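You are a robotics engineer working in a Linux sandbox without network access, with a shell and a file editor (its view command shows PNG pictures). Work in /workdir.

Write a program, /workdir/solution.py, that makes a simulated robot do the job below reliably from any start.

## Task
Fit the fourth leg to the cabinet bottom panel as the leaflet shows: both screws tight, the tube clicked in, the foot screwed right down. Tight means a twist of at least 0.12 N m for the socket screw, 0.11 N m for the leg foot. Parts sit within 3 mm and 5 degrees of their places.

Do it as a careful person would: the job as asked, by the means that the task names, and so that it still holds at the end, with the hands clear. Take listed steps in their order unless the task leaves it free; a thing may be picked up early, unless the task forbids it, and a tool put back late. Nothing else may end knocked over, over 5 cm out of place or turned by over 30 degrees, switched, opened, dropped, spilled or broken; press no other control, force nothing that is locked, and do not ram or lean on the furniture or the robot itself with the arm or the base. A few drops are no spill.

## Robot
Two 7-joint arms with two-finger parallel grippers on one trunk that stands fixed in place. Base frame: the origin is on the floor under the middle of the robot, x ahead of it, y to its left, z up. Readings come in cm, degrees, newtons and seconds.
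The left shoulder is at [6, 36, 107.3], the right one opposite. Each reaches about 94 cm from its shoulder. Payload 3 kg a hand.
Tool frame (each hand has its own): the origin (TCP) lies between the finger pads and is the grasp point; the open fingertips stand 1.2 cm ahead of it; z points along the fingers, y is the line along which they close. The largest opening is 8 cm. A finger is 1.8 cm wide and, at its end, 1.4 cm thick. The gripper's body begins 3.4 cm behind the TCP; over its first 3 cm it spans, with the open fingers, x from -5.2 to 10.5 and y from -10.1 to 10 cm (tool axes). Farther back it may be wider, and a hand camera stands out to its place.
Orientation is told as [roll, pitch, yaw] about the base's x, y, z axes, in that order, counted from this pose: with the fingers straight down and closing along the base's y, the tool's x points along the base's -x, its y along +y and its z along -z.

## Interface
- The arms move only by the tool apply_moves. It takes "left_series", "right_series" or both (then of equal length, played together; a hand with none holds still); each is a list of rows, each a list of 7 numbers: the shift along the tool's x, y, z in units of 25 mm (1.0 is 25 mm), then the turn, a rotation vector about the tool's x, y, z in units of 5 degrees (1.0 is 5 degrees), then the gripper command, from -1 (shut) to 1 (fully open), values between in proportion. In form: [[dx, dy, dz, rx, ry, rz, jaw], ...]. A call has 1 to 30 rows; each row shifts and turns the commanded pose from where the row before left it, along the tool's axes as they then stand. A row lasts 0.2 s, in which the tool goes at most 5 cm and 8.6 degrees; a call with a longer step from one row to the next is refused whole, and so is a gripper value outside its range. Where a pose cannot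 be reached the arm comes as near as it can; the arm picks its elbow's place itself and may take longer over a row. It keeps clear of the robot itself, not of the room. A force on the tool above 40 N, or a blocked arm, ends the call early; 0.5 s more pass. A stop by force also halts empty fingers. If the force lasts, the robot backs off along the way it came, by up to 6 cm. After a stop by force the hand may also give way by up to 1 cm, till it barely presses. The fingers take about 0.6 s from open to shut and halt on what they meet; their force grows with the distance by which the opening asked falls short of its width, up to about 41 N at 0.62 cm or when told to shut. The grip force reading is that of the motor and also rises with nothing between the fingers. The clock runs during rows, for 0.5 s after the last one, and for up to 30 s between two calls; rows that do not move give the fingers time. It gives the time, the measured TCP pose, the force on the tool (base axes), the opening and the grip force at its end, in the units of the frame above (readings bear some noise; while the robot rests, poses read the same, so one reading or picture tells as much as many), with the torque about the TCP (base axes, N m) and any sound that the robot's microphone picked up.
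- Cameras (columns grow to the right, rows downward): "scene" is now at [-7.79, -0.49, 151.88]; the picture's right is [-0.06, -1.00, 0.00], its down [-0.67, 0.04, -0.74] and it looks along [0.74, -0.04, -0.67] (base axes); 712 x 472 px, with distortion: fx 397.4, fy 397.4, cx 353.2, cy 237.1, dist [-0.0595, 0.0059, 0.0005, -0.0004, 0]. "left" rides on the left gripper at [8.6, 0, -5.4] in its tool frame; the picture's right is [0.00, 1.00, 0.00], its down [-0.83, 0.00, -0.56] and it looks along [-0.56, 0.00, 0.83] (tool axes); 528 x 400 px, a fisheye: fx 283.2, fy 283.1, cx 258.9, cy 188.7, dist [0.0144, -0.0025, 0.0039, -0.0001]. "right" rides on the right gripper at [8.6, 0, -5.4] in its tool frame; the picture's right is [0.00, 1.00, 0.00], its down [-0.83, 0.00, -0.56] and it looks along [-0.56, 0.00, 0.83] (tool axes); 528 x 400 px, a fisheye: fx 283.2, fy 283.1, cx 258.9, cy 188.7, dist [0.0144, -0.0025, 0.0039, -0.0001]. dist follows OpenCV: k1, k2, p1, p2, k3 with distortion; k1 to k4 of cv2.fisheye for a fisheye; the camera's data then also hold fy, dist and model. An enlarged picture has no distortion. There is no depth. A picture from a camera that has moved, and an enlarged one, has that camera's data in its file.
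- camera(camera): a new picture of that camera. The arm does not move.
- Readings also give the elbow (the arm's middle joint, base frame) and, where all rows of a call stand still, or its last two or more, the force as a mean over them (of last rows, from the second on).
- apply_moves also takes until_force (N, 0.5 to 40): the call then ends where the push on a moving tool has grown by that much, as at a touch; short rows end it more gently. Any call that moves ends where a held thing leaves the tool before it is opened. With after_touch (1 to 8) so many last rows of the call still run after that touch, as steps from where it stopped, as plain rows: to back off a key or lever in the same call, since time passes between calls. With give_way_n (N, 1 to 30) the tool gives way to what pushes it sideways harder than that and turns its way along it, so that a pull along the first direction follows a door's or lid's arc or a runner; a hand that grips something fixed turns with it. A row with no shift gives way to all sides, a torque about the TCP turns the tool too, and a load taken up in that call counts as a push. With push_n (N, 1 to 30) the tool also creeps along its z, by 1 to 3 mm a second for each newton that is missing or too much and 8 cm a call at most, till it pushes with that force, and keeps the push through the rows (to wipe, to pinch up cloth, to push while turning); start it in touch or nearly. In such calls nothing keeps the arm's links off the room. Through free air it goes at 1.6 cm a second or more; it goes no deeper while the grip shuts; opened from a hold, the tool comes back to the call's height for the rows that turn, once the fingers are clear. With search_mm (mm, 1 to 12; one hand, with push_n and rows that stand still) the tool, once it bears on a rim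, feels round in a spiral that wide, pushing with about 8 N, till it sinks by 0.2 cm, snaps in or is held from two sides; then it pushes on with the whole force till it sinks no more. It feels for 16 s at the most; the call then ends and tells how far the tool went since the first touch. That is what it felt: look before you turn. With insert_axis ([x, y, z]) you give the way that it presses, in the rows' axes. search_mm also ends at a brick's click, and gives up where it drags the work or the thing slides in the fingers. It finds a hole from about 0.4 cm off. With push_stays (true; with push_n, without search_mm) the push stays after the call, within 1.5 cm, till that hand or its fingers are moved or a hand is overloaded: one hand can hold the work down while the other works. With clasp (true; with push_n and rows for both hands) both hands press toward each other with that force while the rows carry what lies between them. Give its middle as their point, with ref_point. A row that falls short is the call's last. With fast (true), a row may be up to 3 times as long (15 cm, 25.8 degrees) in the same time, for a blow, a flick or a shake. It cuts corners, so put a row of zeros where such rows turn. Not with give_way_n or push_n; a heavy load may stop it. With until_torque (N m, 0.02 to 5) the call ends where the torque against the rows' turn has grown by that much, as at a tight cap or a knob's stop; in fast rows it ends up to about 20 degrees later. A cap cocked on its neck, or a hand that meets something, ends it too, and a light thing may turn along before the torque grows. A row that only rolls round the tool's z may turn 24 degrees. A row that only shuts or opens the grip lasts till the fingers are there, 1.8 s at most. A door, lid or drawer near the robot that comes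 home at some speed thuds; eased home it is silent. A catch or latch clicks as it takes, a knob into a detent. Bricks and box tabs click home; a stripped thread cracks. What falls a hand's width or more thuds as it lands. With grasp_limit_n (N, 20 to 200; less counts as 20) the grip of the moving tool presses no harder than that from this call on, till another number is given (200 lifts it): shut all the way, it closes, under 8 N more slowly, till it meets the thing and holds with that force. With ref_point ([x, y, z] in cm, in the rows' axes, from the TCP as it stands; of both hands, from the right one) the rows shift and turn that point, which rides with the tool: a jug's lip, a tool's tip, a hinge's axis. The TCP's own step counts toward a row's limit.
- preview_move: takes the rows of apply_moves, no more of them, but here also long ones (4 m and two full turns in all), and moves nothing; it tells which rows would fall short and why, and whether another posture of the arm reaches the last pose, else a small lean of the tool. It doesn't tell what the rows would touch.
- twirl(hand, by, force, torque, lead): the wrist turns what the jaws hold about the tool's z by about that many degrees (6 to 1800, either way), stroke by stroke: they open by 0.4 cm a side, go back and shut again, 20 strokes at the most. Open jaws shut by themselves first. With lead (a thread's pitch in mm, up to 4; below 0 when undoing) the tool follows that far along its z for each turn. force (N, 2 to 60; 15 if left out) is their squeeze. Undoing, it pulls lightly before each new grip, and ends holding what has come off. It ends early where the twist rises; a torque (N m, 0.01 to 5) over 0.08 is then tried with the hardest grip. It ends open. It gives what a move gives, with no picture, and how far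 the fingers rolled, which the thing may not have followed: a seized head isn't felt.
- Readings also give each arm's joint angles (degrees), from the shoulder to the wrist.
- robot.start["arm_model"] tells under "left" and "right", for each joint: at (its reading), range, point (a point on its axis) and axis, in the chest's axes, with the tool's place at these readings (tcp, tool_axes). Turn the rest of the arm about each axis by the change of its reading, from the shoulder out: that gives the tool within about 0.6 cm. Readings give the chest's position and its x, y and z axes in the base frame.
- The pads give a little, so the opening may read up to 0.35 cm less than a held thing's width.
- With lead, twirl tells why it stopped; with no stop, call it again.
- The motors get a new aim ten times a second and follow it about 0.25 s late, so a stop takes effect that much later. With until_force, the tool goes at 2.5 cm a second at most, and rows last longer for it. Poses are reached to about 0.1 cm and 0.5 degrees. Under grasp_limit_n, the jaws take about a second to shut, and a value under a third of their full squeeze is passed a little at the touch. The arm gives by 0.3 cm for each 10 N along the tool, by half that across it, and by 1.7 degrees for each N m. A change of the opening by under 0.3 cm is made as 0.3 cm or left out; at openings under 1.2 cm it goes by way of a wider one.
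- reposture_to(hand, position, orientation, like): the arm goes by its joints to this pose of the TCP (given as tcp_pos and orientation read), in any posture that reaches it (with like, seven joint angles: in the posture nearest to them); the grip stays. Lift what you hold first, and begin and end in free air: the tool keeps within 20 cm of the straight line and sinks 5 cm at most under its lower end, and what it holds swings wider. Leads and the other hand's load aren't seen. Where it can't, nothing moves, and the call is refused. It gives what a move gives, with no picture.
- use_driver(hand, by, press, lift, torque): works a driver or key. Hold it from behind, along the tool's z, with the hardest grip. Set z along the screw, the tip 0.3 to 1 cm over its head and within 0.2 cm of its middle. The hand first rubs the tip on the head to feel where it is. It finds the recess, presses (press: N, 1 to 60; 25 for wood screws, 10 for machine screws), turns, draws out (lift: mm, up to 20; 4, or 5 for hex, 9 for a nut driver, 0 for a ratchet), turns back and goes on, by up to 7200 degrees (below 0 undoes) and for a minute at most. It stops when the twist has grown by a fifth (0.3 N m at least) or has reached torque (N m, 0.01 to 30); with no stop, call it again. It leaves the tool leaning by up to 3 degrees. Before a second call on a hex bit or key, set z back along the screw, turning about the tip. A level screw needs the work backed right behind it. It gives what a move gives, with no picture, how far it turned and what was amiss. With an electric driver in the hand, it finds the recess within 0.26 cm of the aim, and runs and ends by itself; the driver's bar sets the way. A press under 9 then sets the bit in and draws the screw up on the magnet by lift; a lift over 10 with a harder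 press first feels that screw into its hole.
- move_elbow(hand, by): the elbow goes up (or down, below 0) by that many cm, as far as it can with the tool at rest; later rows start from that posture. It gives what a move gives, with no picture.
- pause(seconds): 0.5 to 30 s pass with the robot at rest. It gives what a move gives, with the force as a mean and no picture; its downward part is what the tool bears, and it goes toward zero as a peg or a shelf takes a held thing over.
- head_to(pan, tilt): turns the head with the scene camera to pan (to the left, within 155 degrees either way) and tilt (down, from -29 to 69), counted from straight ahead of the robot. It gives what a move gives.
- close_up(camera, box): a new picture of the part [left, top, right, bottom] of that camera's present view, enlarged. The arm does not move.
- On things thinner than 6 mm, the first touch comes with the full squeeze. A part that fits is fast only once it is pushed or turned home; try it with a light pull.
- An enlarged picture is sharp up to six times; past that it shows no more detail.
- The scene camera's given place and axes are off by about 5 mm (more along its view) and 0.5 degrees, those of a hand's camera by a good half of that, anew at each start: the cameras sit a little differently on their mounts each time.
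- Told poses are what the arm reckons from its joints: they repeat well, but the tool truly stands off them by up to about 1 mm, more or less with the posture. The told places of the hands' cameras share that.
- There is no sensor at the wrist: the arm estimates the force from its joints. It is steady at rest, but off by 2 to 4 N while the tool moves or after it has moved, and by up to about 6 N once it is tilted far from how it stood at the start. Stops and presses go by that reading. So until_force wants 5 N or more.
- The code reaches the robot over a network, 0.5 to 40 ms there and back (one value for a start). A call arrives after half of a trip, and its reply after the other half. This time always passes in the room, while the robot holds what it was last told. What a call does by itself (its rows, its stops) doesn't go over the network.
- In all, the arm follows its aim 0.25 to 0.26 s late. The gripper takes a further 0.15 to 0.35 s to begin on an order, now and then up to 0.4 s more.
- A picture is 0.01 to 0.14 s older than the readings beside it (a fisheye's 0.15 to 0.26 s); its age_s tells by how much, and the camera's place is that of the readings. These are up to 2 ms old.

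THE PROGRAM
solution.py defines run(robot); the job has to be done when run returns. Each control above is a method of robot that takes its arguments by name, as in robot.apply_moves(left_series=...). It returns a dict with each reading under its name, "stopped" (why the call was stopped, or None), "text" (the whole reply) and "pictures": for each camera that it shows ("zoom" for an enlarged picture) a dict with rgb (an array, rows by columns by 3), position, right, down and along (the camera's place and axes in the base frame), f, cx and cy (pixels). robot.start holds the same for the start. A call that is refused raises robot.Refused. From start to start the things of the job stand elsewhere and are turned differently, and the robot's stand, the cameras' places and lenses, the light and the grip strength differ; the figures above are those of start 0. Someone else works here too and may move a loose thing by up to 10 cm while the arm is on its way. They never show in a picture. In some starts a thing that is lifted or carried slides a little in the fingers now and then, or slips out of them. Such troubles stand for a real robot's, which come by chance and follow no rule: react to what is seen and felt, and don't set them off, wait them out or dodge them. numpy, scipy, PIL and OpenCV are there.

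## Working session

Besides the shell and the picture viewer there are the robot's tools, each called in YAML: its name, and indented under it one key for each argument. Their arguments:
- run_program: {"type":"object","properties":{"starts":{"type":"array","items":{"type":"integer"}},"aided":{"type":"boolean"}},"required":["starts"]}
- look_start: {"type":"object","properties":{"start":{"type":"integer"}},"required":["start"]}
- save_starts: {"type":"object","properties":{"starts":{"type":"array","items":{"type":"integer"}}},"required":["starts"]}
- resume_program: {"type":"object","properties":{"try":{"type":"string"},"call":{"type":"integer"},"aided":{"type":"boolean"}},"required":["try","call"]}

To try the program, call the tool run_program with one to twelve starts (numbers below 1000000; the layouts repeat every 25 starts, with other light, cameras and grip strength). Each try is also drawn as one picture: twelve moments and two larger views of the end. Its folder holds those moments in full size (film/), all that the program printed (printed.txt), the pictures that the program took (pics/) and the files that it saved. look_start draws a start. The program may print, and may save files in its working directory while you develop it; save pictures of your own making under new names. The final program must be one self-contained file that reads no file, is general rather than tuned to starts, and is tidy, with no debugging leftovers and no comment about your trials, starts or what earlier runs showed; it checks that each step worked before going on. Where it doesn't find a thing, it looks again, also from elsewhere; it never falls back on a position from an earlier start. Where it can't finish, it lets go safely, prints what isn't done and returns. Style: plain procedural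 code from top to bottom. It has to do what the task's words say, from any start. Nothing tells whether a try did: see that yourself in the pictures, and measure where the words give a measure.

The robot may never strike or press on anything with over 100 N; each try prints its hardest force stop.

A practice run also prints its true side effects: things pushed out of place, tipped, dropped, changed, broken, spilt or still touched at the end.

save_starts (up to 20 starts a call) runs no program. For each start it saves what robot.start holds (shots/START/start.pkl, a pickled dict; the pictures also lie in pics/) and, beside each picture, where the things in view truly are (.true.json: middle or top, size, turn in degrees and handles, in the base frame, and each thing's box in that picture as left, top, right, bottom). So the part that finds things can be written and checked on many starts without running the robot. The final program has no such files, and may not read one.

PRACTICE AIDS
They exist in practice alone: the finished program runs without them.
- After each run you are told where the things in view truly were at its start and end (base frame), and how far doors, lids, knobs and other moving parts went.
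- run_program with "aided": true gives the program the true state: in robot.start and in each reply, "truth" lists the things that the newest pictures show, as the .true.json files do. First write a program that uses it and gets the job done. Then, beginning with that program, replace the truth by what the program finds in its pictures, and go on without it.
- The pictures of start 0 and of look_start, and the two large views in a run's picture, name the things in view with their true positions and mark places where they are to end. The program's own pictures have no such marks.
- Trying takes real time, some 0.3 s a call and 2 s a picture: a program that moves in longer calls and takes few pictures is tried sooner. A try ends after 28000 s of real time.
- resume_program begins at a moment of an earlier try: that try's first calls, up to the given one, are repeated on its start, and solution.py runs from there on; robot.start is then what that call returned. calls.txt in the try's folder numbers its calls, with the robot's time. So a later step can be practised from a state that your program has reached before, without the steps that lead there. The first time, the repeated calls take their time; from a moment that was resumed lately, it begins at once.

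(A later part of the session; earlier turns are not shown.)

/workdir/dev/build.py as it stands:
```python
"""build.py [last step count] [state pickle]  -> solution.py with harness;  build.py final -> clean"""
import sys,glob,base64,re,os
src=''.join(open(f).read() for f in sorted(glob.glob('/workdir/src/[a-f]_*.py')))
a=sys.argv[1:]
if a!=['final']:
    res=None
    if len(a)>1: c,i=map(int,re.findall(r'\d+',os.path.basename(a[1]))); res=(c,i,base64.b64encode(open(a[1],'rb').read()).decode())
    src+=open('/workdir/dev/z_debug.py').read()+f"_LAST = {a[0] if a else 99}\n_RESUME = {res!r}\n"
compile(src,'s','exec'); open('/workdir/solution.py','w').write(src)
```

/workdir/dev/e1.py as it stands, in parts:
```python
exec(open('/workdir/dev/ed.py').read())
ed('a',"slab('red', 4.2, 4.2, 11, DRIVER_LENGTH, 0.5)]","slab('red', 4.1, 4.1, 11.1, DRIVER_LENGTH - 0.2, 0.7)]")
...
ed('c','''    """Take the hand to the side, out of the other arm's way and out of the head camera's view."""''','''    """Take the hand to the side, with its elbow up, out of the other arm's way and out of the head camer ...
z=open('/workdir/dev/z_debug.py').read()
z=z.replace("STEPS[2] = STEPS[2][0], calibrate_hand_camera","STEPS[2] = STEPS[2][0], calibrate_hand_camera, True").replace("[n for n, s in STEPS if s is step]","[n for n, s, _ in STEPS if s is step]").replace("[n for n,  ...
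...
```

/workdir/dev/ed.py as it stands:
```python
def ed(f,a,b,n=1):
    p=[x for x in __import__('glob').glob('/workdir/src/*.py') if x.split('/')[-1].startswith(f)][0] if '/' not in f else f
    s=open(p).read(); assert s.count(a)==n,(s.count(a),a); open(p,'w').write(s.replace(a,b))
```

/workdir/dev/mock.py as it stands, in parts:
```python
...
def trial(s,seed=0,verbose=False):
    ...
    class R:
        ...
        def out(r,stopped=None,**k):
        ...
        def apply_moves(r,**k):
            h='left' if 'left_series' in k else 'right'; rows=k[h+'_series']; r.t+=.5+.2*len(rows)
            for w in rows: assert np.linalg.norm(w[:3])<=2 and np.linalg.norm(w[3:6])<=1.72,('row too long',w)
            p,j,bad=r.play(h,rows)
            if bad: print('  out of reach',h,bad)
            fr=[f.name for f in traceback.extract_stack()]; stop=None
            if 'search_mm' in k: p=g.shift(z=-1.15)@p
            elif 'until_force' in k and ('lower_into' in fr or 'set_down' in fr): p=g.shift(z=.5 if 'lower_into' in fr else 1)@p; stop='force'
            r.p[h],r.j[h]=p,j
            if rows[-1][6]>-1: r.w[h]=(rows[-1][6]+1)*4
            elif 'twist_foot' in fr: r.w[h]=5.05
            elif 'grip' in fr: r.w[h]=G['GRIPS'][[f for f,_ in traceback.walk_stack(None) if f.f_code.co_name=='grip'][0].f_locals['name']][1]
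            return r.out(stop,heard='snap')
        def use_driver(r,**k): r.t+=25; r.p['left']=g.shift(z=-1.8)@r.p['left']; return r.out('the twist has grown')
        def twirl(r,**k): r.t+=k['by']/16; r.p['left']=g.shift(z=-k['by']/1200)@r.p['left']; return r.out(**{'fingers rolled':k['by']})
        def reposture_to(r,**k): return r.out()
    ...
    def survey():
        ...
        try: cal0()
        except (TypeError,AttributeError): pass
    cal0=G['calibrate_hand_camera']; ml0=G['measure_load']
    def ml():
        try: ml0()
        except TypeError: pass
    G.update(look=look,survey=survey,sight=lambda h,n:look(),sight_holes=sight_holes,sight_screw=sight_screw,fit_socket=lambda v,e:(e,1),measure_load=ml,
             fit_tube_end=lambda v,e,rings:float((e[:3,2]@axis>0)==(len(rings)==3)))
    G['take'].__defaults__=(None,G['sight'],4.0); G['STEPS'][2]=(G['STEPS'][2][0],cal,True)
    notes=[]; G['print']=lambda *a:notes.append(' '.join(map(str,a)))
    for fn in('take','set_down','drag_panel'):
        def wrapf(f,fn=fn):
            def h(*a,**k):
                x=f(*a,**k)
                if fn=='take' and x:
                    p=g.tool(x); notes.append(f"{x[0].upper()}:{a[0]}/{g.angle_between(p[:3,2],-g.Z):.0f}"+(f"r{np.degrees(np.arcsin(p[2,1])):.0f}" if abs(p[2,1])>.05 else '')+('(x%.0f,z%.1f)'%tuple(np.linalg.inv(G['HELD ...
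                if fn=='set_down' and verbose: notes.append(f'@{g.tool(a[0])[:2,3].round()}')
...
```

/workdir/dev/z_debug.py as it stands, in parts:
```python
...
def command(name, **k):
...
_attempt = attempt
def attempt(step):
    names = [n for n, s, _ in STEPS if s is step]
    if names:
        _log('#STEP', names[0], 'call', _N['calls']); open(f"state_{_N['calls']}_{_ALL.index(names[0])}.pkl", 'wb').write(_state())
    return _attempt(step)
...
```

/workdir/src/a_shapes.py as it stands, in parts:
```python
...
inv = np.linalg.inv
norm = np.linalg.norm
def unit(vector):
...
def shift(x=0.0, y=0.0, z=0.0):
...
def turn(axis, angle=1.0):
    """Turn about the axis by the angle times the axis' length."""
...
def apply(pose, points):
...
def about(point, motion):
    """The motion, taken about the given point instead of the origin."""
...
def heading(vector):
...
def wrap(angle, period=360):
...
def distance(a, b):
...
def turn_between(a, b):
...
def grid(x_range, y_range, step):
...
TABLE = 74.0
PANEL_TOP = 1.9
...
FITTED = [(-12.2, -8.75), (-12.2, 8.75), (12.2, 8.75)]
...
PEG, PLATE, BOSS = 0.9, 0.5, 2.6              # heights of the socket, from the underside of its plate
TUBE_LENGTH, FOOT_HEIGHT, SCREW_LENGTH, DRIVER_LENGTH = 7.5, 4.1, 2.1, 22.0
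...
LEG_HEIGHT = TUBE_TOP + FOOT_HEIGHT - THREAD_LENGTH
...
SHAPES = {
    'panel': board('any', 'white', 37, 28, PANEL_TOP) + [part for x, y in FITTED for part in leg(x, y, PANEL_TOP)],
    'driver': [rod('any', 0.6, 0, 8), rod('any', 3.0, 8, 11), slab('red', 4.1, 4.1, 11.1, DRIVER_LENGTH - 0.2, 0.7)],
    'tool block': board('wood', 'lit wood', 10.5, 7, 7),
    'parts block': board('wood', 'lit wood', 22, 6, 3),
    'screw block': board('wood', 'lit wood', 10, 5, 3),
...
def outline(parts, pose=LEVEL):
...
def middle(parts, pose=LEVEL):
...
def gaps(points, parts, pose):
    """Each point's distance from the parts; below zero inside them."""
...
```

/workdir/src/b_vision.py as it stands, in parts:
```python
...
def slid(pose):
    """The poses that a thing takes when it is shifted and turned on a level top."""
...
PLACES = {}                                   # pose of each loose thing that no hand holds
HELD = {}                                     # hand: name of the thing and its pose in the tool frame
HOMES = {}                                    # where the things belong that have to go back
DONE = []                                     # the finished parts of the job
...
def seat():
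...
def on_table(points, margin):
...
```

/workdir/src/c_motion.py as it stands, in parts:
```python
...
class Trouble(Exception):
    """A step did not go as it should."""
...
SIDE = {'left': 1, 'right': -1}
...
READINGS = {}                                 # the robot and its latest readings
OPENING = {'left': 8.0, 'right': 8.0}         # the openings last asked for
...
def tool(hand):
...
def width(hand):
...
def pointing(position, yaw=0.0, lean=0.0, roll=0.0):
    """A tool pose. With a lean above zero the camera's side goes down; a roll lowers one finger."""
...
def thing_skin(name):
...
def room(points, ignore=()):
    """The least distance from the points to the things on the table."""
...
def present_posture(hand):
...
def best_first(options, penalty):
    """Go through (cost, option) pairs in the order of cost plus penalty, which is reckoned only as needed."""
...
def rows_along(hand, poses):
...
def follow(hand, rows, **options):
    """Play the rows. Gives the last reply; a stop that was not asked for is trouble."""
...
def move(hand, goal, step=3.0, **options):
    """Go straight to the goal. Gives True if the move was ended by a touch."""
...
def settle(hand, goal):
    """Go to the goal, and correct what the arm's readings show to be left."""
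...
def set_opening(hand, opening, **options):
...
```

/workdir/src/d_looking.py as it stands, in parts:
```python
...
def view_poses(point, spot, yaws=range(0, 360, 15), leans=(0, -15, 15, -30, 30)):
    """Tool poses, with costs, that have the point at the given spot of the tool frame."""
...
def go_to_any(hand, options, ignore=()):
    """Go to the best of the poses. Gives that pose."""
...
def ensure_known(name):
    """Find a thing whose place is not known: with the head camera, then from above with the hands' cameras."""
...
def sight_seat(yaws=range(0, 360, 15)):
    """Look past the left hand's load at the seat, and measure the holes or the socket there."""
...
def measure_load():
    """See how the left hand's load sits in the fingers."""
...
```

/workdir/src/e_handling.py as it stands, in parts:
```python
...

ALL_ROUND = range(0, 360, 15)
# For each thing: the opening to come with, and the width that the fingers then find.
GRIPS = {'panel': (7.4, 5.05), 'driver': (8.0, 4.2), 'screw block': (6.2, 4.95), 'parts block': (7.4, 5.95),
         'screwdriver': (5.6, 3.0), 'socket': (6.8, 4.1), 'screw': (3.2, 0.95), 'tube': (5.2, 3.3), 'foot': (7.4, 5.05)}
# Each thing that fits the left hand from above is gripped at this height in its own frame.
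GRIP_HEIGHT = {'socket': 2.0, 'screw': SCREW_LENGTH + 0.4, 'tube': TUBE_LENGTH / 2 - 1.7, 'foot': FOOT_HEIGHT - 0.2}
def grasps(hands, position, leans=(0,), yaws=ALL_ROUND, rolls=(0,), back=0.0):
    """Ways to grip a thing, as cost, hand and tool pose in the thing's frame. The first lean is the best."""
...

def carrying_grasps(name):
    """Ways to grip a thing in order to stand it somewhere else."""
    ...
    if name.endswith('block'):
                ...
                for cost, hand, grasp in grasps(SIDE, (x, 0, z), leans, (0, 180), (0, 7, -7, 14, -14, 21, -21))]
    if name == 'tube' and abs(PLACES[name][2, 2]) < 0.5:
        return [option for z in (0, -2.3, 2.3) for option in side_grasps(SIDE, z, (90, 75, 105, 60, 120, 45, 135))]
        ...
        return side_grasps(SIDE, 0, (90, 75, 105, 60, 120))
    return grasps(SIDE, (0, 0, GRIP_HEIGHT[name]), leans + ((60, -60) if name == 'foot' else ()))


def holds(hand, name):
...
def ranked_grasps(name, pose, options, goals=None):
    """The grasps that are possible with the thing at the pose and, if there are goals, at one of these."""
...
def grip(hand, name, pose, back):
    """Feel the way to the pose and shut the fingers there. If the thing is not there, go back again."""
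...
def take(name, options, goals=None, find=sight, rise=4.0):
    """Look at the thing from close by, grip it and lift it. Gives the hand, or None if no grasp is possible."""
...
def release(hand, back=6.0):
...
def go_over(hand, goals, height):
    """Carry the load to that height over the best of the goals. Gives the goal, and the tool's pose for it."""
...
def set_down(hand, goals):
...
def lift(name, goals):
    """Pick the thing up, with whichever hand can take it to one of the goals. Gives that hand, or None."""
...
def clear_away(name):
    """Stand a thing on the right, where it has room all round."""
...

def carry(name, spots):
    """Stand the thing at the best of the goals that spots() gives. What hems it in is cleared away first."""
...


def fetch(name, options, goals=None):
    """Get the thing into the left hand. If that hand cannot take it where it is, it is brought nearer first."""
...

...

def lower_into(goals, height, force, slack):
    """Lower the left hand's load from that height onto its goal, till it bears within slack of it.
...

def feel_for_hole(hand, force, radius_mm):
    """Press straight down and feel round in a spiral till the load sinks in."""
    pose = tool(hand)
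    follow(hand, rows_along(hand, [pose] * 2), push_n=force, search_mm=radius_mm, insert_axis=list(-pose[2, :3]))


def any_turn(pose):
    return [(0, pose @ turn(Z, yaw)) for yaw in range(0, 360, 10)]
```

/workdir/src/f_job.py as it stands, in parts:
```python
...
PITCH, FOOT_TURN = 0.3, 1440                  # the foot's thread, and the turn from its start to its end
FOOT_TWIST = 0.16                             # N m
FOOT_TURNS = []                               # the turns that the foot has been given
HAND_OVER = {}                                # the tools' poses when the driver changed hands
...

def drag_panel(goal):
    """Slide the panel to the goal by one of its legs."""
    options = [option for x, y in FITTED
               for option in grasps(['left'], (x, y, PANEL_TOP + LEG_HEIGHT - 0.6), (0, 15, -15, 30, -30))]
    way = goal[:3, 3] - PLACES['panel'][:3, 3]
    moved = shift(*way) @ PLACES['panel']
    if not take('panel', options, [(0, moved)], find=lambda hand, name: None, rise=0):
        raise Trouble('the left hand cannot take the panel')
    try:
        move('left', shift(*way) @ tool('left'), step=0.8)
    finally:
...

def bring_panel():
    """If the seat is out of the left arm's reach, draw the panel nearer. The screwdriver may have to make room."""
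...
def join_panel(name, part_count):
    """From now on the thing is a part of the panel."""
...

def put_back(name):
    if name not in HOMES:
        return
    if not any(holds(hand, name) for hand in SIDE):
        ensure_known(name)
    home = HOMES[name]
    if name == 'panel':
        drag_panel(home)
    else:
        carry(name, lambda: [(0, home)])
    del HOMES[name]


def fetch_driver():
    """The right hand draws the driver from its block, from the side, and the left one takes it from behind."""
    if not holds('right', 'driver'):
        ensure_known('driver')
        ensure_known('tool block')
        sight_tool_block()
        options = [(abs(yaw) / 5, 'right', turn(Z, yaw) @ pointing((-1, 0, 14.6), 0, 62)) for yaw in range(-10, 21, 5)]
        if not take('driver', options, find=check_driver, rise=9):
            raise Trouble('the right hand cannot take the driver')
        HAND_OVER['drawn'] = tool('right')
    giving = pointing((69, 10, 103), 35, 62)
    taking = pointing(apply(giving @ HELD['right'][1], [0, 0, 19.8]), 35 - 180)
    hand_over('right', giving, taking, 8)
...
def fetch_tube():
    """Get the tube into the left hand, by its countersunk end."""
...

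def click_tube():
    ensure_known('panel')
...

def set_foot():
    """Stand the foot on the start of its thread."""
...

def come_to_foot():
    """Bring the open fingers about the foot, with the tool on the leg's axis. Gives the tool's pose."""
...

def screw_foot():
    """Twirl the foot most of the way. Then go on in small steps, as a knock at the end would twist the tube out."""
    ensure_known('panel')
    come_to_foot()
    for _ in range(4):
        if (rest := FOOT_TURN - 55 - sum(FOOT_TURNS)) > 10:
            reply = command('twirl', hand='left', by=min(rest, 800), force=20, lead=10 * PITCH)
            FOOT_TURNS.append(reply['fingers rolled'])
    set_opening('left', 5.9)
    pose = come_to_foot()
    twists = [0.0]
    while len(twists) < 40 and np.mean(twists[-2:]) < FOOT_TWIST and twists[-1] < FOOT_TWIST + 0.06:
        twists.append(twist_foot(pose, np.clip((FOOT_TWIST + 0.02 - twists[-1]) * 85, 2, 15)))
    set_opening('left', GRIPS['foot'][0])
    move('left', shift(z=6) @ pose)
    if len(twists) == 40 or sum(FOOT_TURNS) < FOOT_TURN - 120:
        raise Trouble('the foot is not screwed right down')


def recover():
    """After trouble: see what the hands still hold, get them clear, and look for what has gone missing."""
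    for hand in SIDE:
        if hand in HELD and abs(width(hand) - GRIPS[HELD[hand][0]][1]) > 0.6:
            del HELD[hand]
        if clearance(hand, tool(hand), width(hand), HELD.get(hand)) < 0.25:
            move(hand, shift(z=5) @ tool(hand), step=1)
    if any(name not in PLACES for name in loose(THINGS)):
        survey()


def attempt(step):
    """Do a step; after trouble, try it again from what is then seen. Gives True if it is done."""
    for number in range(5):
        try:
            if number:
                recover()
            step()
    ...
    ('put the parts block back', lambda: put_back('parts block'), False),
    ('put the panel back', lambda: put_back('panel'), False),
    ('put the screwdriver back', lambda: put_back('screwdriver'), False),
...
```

```bash
cd /workdir; cat > dev/p1.py <<'E'
exec(open('/workdir/dev/ed.py').read())
def between(f,a,b,new):
    import glob
    p=glob.glob(f'/workdir/src/{f}_*.py')[0]; s=open(p).read(); i=s.index(a); j=s.index(b,i) if b else len(s)
    open(p,'w').write(s[:i]+new+s[j:])
open('/workdir/dev/ed.py','a').write('''
def between(f,a,b,new):
    import glob
    p=glob.glob(f'/workdir/src/{f}_*.py')[0]; s=open(p).read(); i=s.index(a); j=s.index(b,i) if b else len(s)
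    open(p,'w').write(s[:i]+new+s[j:])
''')
between('f','def come_to_foot():','def attempt(step):','''def screw_foot():
    """Twirl the foot down to its stop, with a light grip that slips before it could twist the tube out."""
    ensure_known('panel')
    height = LEG_HEIGHT - FOOT_HEIGHT + GRIP_HEIGHT['foot'] + max(FOOT_TURN - sum(FOOT_TURNS), 0) * PITCH / 360
    if norm(tool('left')[:3, 3] - apply(seat(), height * Z)) > 1:
        OPENING['left'] = GRIPS['foot'][0]
        sight_seat()
        go_to_any('left', view_poses(apply(seat(), height * Z), (0, 0, 6), leans=(0,)))
    settle('left', pointing(apply(seat(), height * Z), present_posture('left')[3]))
    for _ in range(6):
        reply = command('twirl', hand='left', by=800, force=4, lead=10 * PITCH)
        FOOT_TURNS.append(reply['fingers rolled'])
        clicked = 'pop' not in reply.get('heard', '')
        if not clicked:
            set_opening('left', 0, grasp_limit_n=200)
            clicked = press_home()
        down = reply['stopped'] and 'nothing' not in reply['stopped'] and sum(FOOT_TURNS) > FOOT_TURN - 30
        if down or not clicked:
            break
    set_opening('left', GRIPS['foot'][0])
    move('left', shift(z=6) @ tool('left'))
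    if not (down and clicked):
        raise Trouble('the foot is not screwed right down on a fast tube')


def recover():
    """After trouble: see what the hands still hold, get them clear, and check where everything is."""
    for hand in SIDE:
        if hand in HELD and abs(width(hand) - GRIPS[HELD[hand][0]][1]) > 0.6:
            del HELD[hand]
        if tool(hand)[2, 3] < TABLE + 20:
            move(hand, shift(z=5) @ tool(hand), step=1)
    survey()


''')
ed('f','''FOOT_TWIST = 0.16                             # N m
''','')
between('f','def click_tube():','def set_foot():','''def press_home():
    """Press what the left hand grips straight down with 30 N. Gives True if it is heard to snap in."""
    rows = rows_along('left', [shift(z=-0.1 * row) @ tool('left') for row in range(1, 21)])
    return 'snap' in follow('left', rows, until_force=max(30 - READINGS['left_force'][2], 10)).get('heard', '')


def click_tube():
    ensure_known('panel')
    if not holds('left', 'tube') or HELD['left'][1][2, 2] > 0:
        fetch_tube()
    sight_seat()
    measure_load()
    lower_into(any_turn(seat() @ shift(z=PLATE + TUBE_LENGTH / 2 + 0.4)), BOSS - PLATE, 10, 0.6, feel=True)
    if not press_home():
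        move('left', shift(z=5) @ tool('left'), step=0.5)
        HELD['left'] = 'tube', HELD['left'][1] @ turn(Y, 180)
        raise Trouble('the tube did not click in')
    release('left')
    join_panel('tube', 3)


''')
between('e','def lower_into(','def any_turn','''def feel_for_hole(hand, force, radius_mm):
    """Press straight down and feel round in a spiral till the load sinks in."""
    pose = tool(hand)
    follow(hand, rows_along(hand, [pose] * 2), push_n=force, search_mm=radius_mm, insert_axis=list(-pose[2, :3]))


def lower_into(goals, height, force, slack, feel=False):
    """Lower the left hand's load from that height onto its goal, till it bears within slack of it.

    Where it lands on a rim, it is tried a little to the side, first in the way that the camera judges worst.
    """
    goal, pose = go_over('left', goals, height + 1.5)
    for x, y in ((0, 0), (1, 0), (-1, 0), (0, 1), (0, -1), (2, 0), (-2, 0)):
        aim = shift(*(0.09 * (x * pose[:3, 0] + y * pose[:3, 1]))[:2]) @ pose
        settle('left', shift(z=height) @ aim)
        move('left', shift(z=-0.5) @ aim, step=0.15, until_force=force)
        if feel and tool('left')[2, 3] > pose[2, 3] + slack:
            feel_for_hole('left', force, 3)
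        if tool('left')[2, 3] < pose[2, 3] + slack:
            return goal
        move('left', shift(z=pose[2, 3] + height - tool('left')[2, 3]) @ tool('left'))
    raise Trouble(f'the {HELD["left"][0]} does not go in')


''')
between('e','def carrying_grasps(name):',"    if name == 'tube' and abs",'''def block_grasps(holds):
    """Ways to grip a block across its width, for each height and roll of the tool."""
    return [(cost + abs(x) / 2 + 3 * (z - 2.3), hand, grasp) for x in (0, -3.6, 3.6) for z, roll in holds
            for cost, hand, grasp in grasps(SIDE, (x, 0, z), LEANS, (0, 180), {roll, -roll})]


def carrying_grasps(name):
    """Ways to grip a thing in order to stand it somewhere else."""
    if name.endswith('block'):
        return block_grasps(FIRM)
''')
ed('e','GRIP_HEIGHT[name]), leans + ((60','GRIP_HEIGHT[name]), LEANS + ((60')
ed('e','def block_grasps(holds):','def block_grasps(ways):'); ed('e','for z, roll in holds','for z, roll in ways')
ed('e','''ALL_ROUND = range(0, 360, 15)
''','''ALL_ROUND = range(0, 360, 15)
LEANS = (0, 15, -15, 30, -30, 45, -45)
# Heights and rolls of the tool with which a block can be lifted, and those with which it can only be slid.
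FIRM, SHALLOW = [(2.3, 0), (2.3, 7), (2.7, 0), (2.7, 7)], [(3.2, 0), (3.2, 7), (2.3, 14), (2.7, 14), (3.0, 10)]
''')
between('e','def carry(name, spots):','def fetch(','''def spots_near(name, pose):
    """Poses, with costs, that are the given one or nearly, and in which the thing has room."""
    spots = [(2 * norm(way) + abs(angle) / 5, shift(*way) @ about(middle(SHAPES[name], pose), turn(Z, angle)) @ pose)
             for way in grid((-3, 3.1), (-3, 3.1), 1.0) if norm(way) < 3.2 for angle in (0, -14, 14)]
    return [(cost, spot) for cost, spot in spots
            if on_table(points := apply(spot, thing_skin(name)), 0).all() and room(points, [name]) > 0.4]


def drag(name, options, goal, find=sight):
    """Slide the thing to the goal without lifting it. Gives False if no grasp is possible."""
    hand = take(name, options, [(0, goal)], find, rise=0)
    if hand:
        try:
            move(hand, goal @ inv(HELD[hand][1]), step=0.8)
        finally:
            if hand in HELD:
                dragged = tool(hand) @ HELD[hand][1]
                PLACES[name] = shift(*dragged[:2, 3], TABLE) @ turn(Z, heading(dragged[:3, 0]))
                release(hand)
    return bool(hand)


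def ease_out(name, goals):
    """Slide a block a little, to where there is room for a firm grip."""
    def penalty(spot):
        return next(ranked_grasps(name, spot, carrying_grasps(name), goals), [np.inf])[0]

    spots = [(cost / 4, spot) for cost, spot in spots_near(name, PLACES[name]) if distance(spot, PLACES[name]) > 2.5]
    return any(drag(name, block_grasps(FIRM + SHALLOW), spot) for _, spot in itertools.islice(best_first(spots, penalty), 4))


def carry(name, spots):
    """Stand the thing at the best of the goals that spots() gives. What hems it in is cleared away first."""
    goals = spots()
    hand = lift(name, goals)
    if not hand and name.endswith('block') and ease_out(name, goals):
        hand = lift(name, goals)
    for other in ('foot', 'tube', 'parts block'):
        if not hand and other != name and other in PLACES and other not in HOMES and 'socket' in DONE:
            hemmed = gaps(apply(PLACES[name], thing_skin(name)), SHAPES[other], PLACES[other]).min() < 4
            if (hemmed or other == 'parts block') and clear_away(other):
                goals = spots()
                hand = lift(name, goals)
    if not hand:
        raise Trouble(f'no hand can move the {name}')
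    set_down(hand, goals)


''')
between('f','def drag_panel(goal):','def bring_panel','''def drag_panel(goal):
    """Slide the panel to the goal by a leg, best by one that runs ahead of its middle or behind it."""
    way = unit(apply(inv(PLACES['panel']), goal[:3, 3]))
    options = [(cost + abs(x * way[1] - y * way[0]) / 2, hand, grasp) for x, y in FITTED
               for cost, hand, grasp in grasps(['left'], (x, y, PANEL_TOP + LEG_HEIGHT - 0.6), LEANS[:5])]
    if not drag('panel', options, goal, find=lambda hand, name: None):
        raise Trouble('the left hand cannot take the panel')


''')
between('f','def put_back(name):','def fetch_driver','''def put_back(name):
    if name in HOMES:
        if not any(holds(hand, name) for hand in SIDE):
            ensure_known(name)
        carry(name, lambda: spots_near(name, HOMES[name]))
        del HOMES[name]


def put_panel_back():
    """The panel may swing about the leg by which it is slid, so it is looked at afterwards."""
    for _ in range(3):
        if 'panel' not in HOMES:
            return
        ensure_known('panel')
        home = min((HOMES['panel'], HOMES['panel'] @ turn(Z, 180)), key=lambda home: turn_between(home, PLACES['panel']))
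        if np.abs(outline(SHAPES['panel'][:1], home) - outline(SHAPES['panel'][:1], PLACES['panel'])).max() < 2:
            del HOMES['panel']
        else:
            drag_panel(home)
            survey()
    if 'panel' in HOMES:
        raise Trouble('the panel is not back in its place')


''')
ed('f',"lambda: put_back('panel'), False","put_panel_back, False")
s=open('/workdir/dev/z_debug.py').read()
import re
s=re.sub(r"_watch\('twist_foot'.*\n","",s)
open('/workdir/dev/z_debug.py','w').write(s)
s=open('/workdir/dev/mock.py').read()
s=s.replace("r.p['left']=g.shift(z=-k['by']/1200)@r.p['left']; return r.out(**{'fingers rolled':k['by']})","r.p['left']=g.shift(z=-.6)@r.p['left']; return r.out('too hard',**{'fingers rolled':730})")
s=s.replace("            elif 'twist_foot' in fr: r.w[h]=5.05\n","")
s=s.replace("G['take'].__defaults__=(None,G['sight'],4.0);","G['take'].__defaults__=(None,G['sight'],4.0); G['drag'].__defaults__=(G['sight'],);")
open('/workdir/dev/mock.py','w').write(s)
E
python3 dev/p1.py; time python3 dev/mock.py "[1,2,9,11,14,15,19,22]" "[0]" 2>&1 | cut -c1-400
```

```text
ok  1/0 sim441 pics34 cpu8 L:socket/0 R:screw block/30(x-4,z2.7) L:screw/0 L:screw/0 R:screw block/0(x-4,z2.3) R:driver/62 R:tube/21r7 R:foot/0 L:foot/0 The leg is fitted.
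ok  2/0 sim501 pics37 cpu32 L:screwdriver/31r7 L:panel/0 R:socket/0 L:socket/12r-6 L:screw/0 L:screw/0 R:driver/62 R:tube/21r8 R:foot/0 L:foot/0 L:panel/0 L:screwdriver/0 The leg is fitted.
ok  9/0 sim517 pics39 cpu35 L:screwdriver/0 L:panel/0 L:socket/12 R:screw block/7r-7(x4,z3.2) R:screw block/7r-7(x4,z2.3) L:screw/0 L:screw/0 R:screw block/7r-7(x4,z2.3) R:driver/62 R:tube/15 R:tube/20 L:foot/0 L:panel/0 L:screwdriver/0 The leg is fitted.
ok  11/0 sim449 pics35 cpu33 L:socket/0 R:screw block/14r-14(x-4,z2.7) R:screw block/0(x-4,z2.3) L:screw/0 L:screw/0 R:screw block/0(x-4,z2.3) R:driver/62 R:tube/15r-15 R:foot/15 L:foot/0 The leg is fitted.
ok  14/0 sim460 pics36 cpu16 L:panel/0 L:socket/0 R:screw block/7r-7(x-4,z2.7) L:screw/0 L:screw/0 R:screw block/0(x4,z2.3) R:driver/62 R:tube/12r7 R:foot/0 L:foot/0 L:panel/0 The leg is fitted.
ok  15/0 sim539 pics41 cpu27 L:screwdriver/7r7 L:panel/0 L:socket/0 R:screw block/17r-7(x4,z2.7) L:screw/0 L:screw/0 R:screw block/15(x4,z2.3) R:driver/62 R:tube/0 L:tube/0 R:parts block/0(x-0,z2.3) R:foot/30 L:foot/0 R:parts block/0(x-0,z2.3) L:panel/0 L:screwdriver/0 The leg is fitted.
ok  19/0 sim505 pics38 cpu16 L:screwdriver/0 L:panel/0 L:socket/0 R:screw block/7r-7(x4,z2.3) L:screw/0 L:screw/0 R:screw block/0(x-0,z2.3) R:driver/62 R:tube/10 R:foot/0 L:foot/0 L:panel/0 L:screwdriver/0 The leg is fitted.
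ok  22/0 sim445 pics35 cpu39 L:socket/0 R:screw block/17r-7(x-4,z3.2) R:screw block/0(x-4,z2.3) L:screw/0 L:screw/0 R:screw block/0(x-4,z2.3) R:driver/62 R:tube/10 R:foot/0 L:foot/0 The leg is fitted.
real	2m0.912s
user	3m25.740s
sys	0m0.228s
```

```bash
cd /workdir; cat > dev/p1.py <<'E'
exec(open('/workdir/dev/ed.py').read())
between('f','def put_panel_back():','def fetch_driver','''def put_panel_back():
    """The panel may swing about the leg by which it is slid, so it is looked at afterwards."""
    if 'panel' in HOMES:
        ensure_known('panel')
        home = min((HOMES['panel'], HOMES['panel'] @ turn(Z, 180)), key=lambda home: turn_between(home, PLACES['panel']))
        drag_panel(home)
        survey()
        ensure_known('panel')
        if distance(PLACES['panel'], home) > 1.5 or abs(wrap(turn_between(PLACES['panel'], home), 180)) > 5:
            raise Trouble('the panel is not back in its place')
        del HOMES['panel']


''')
E
python3 dev/p1.py; python3 dev/build.py 99
```

```text
(no output)
```

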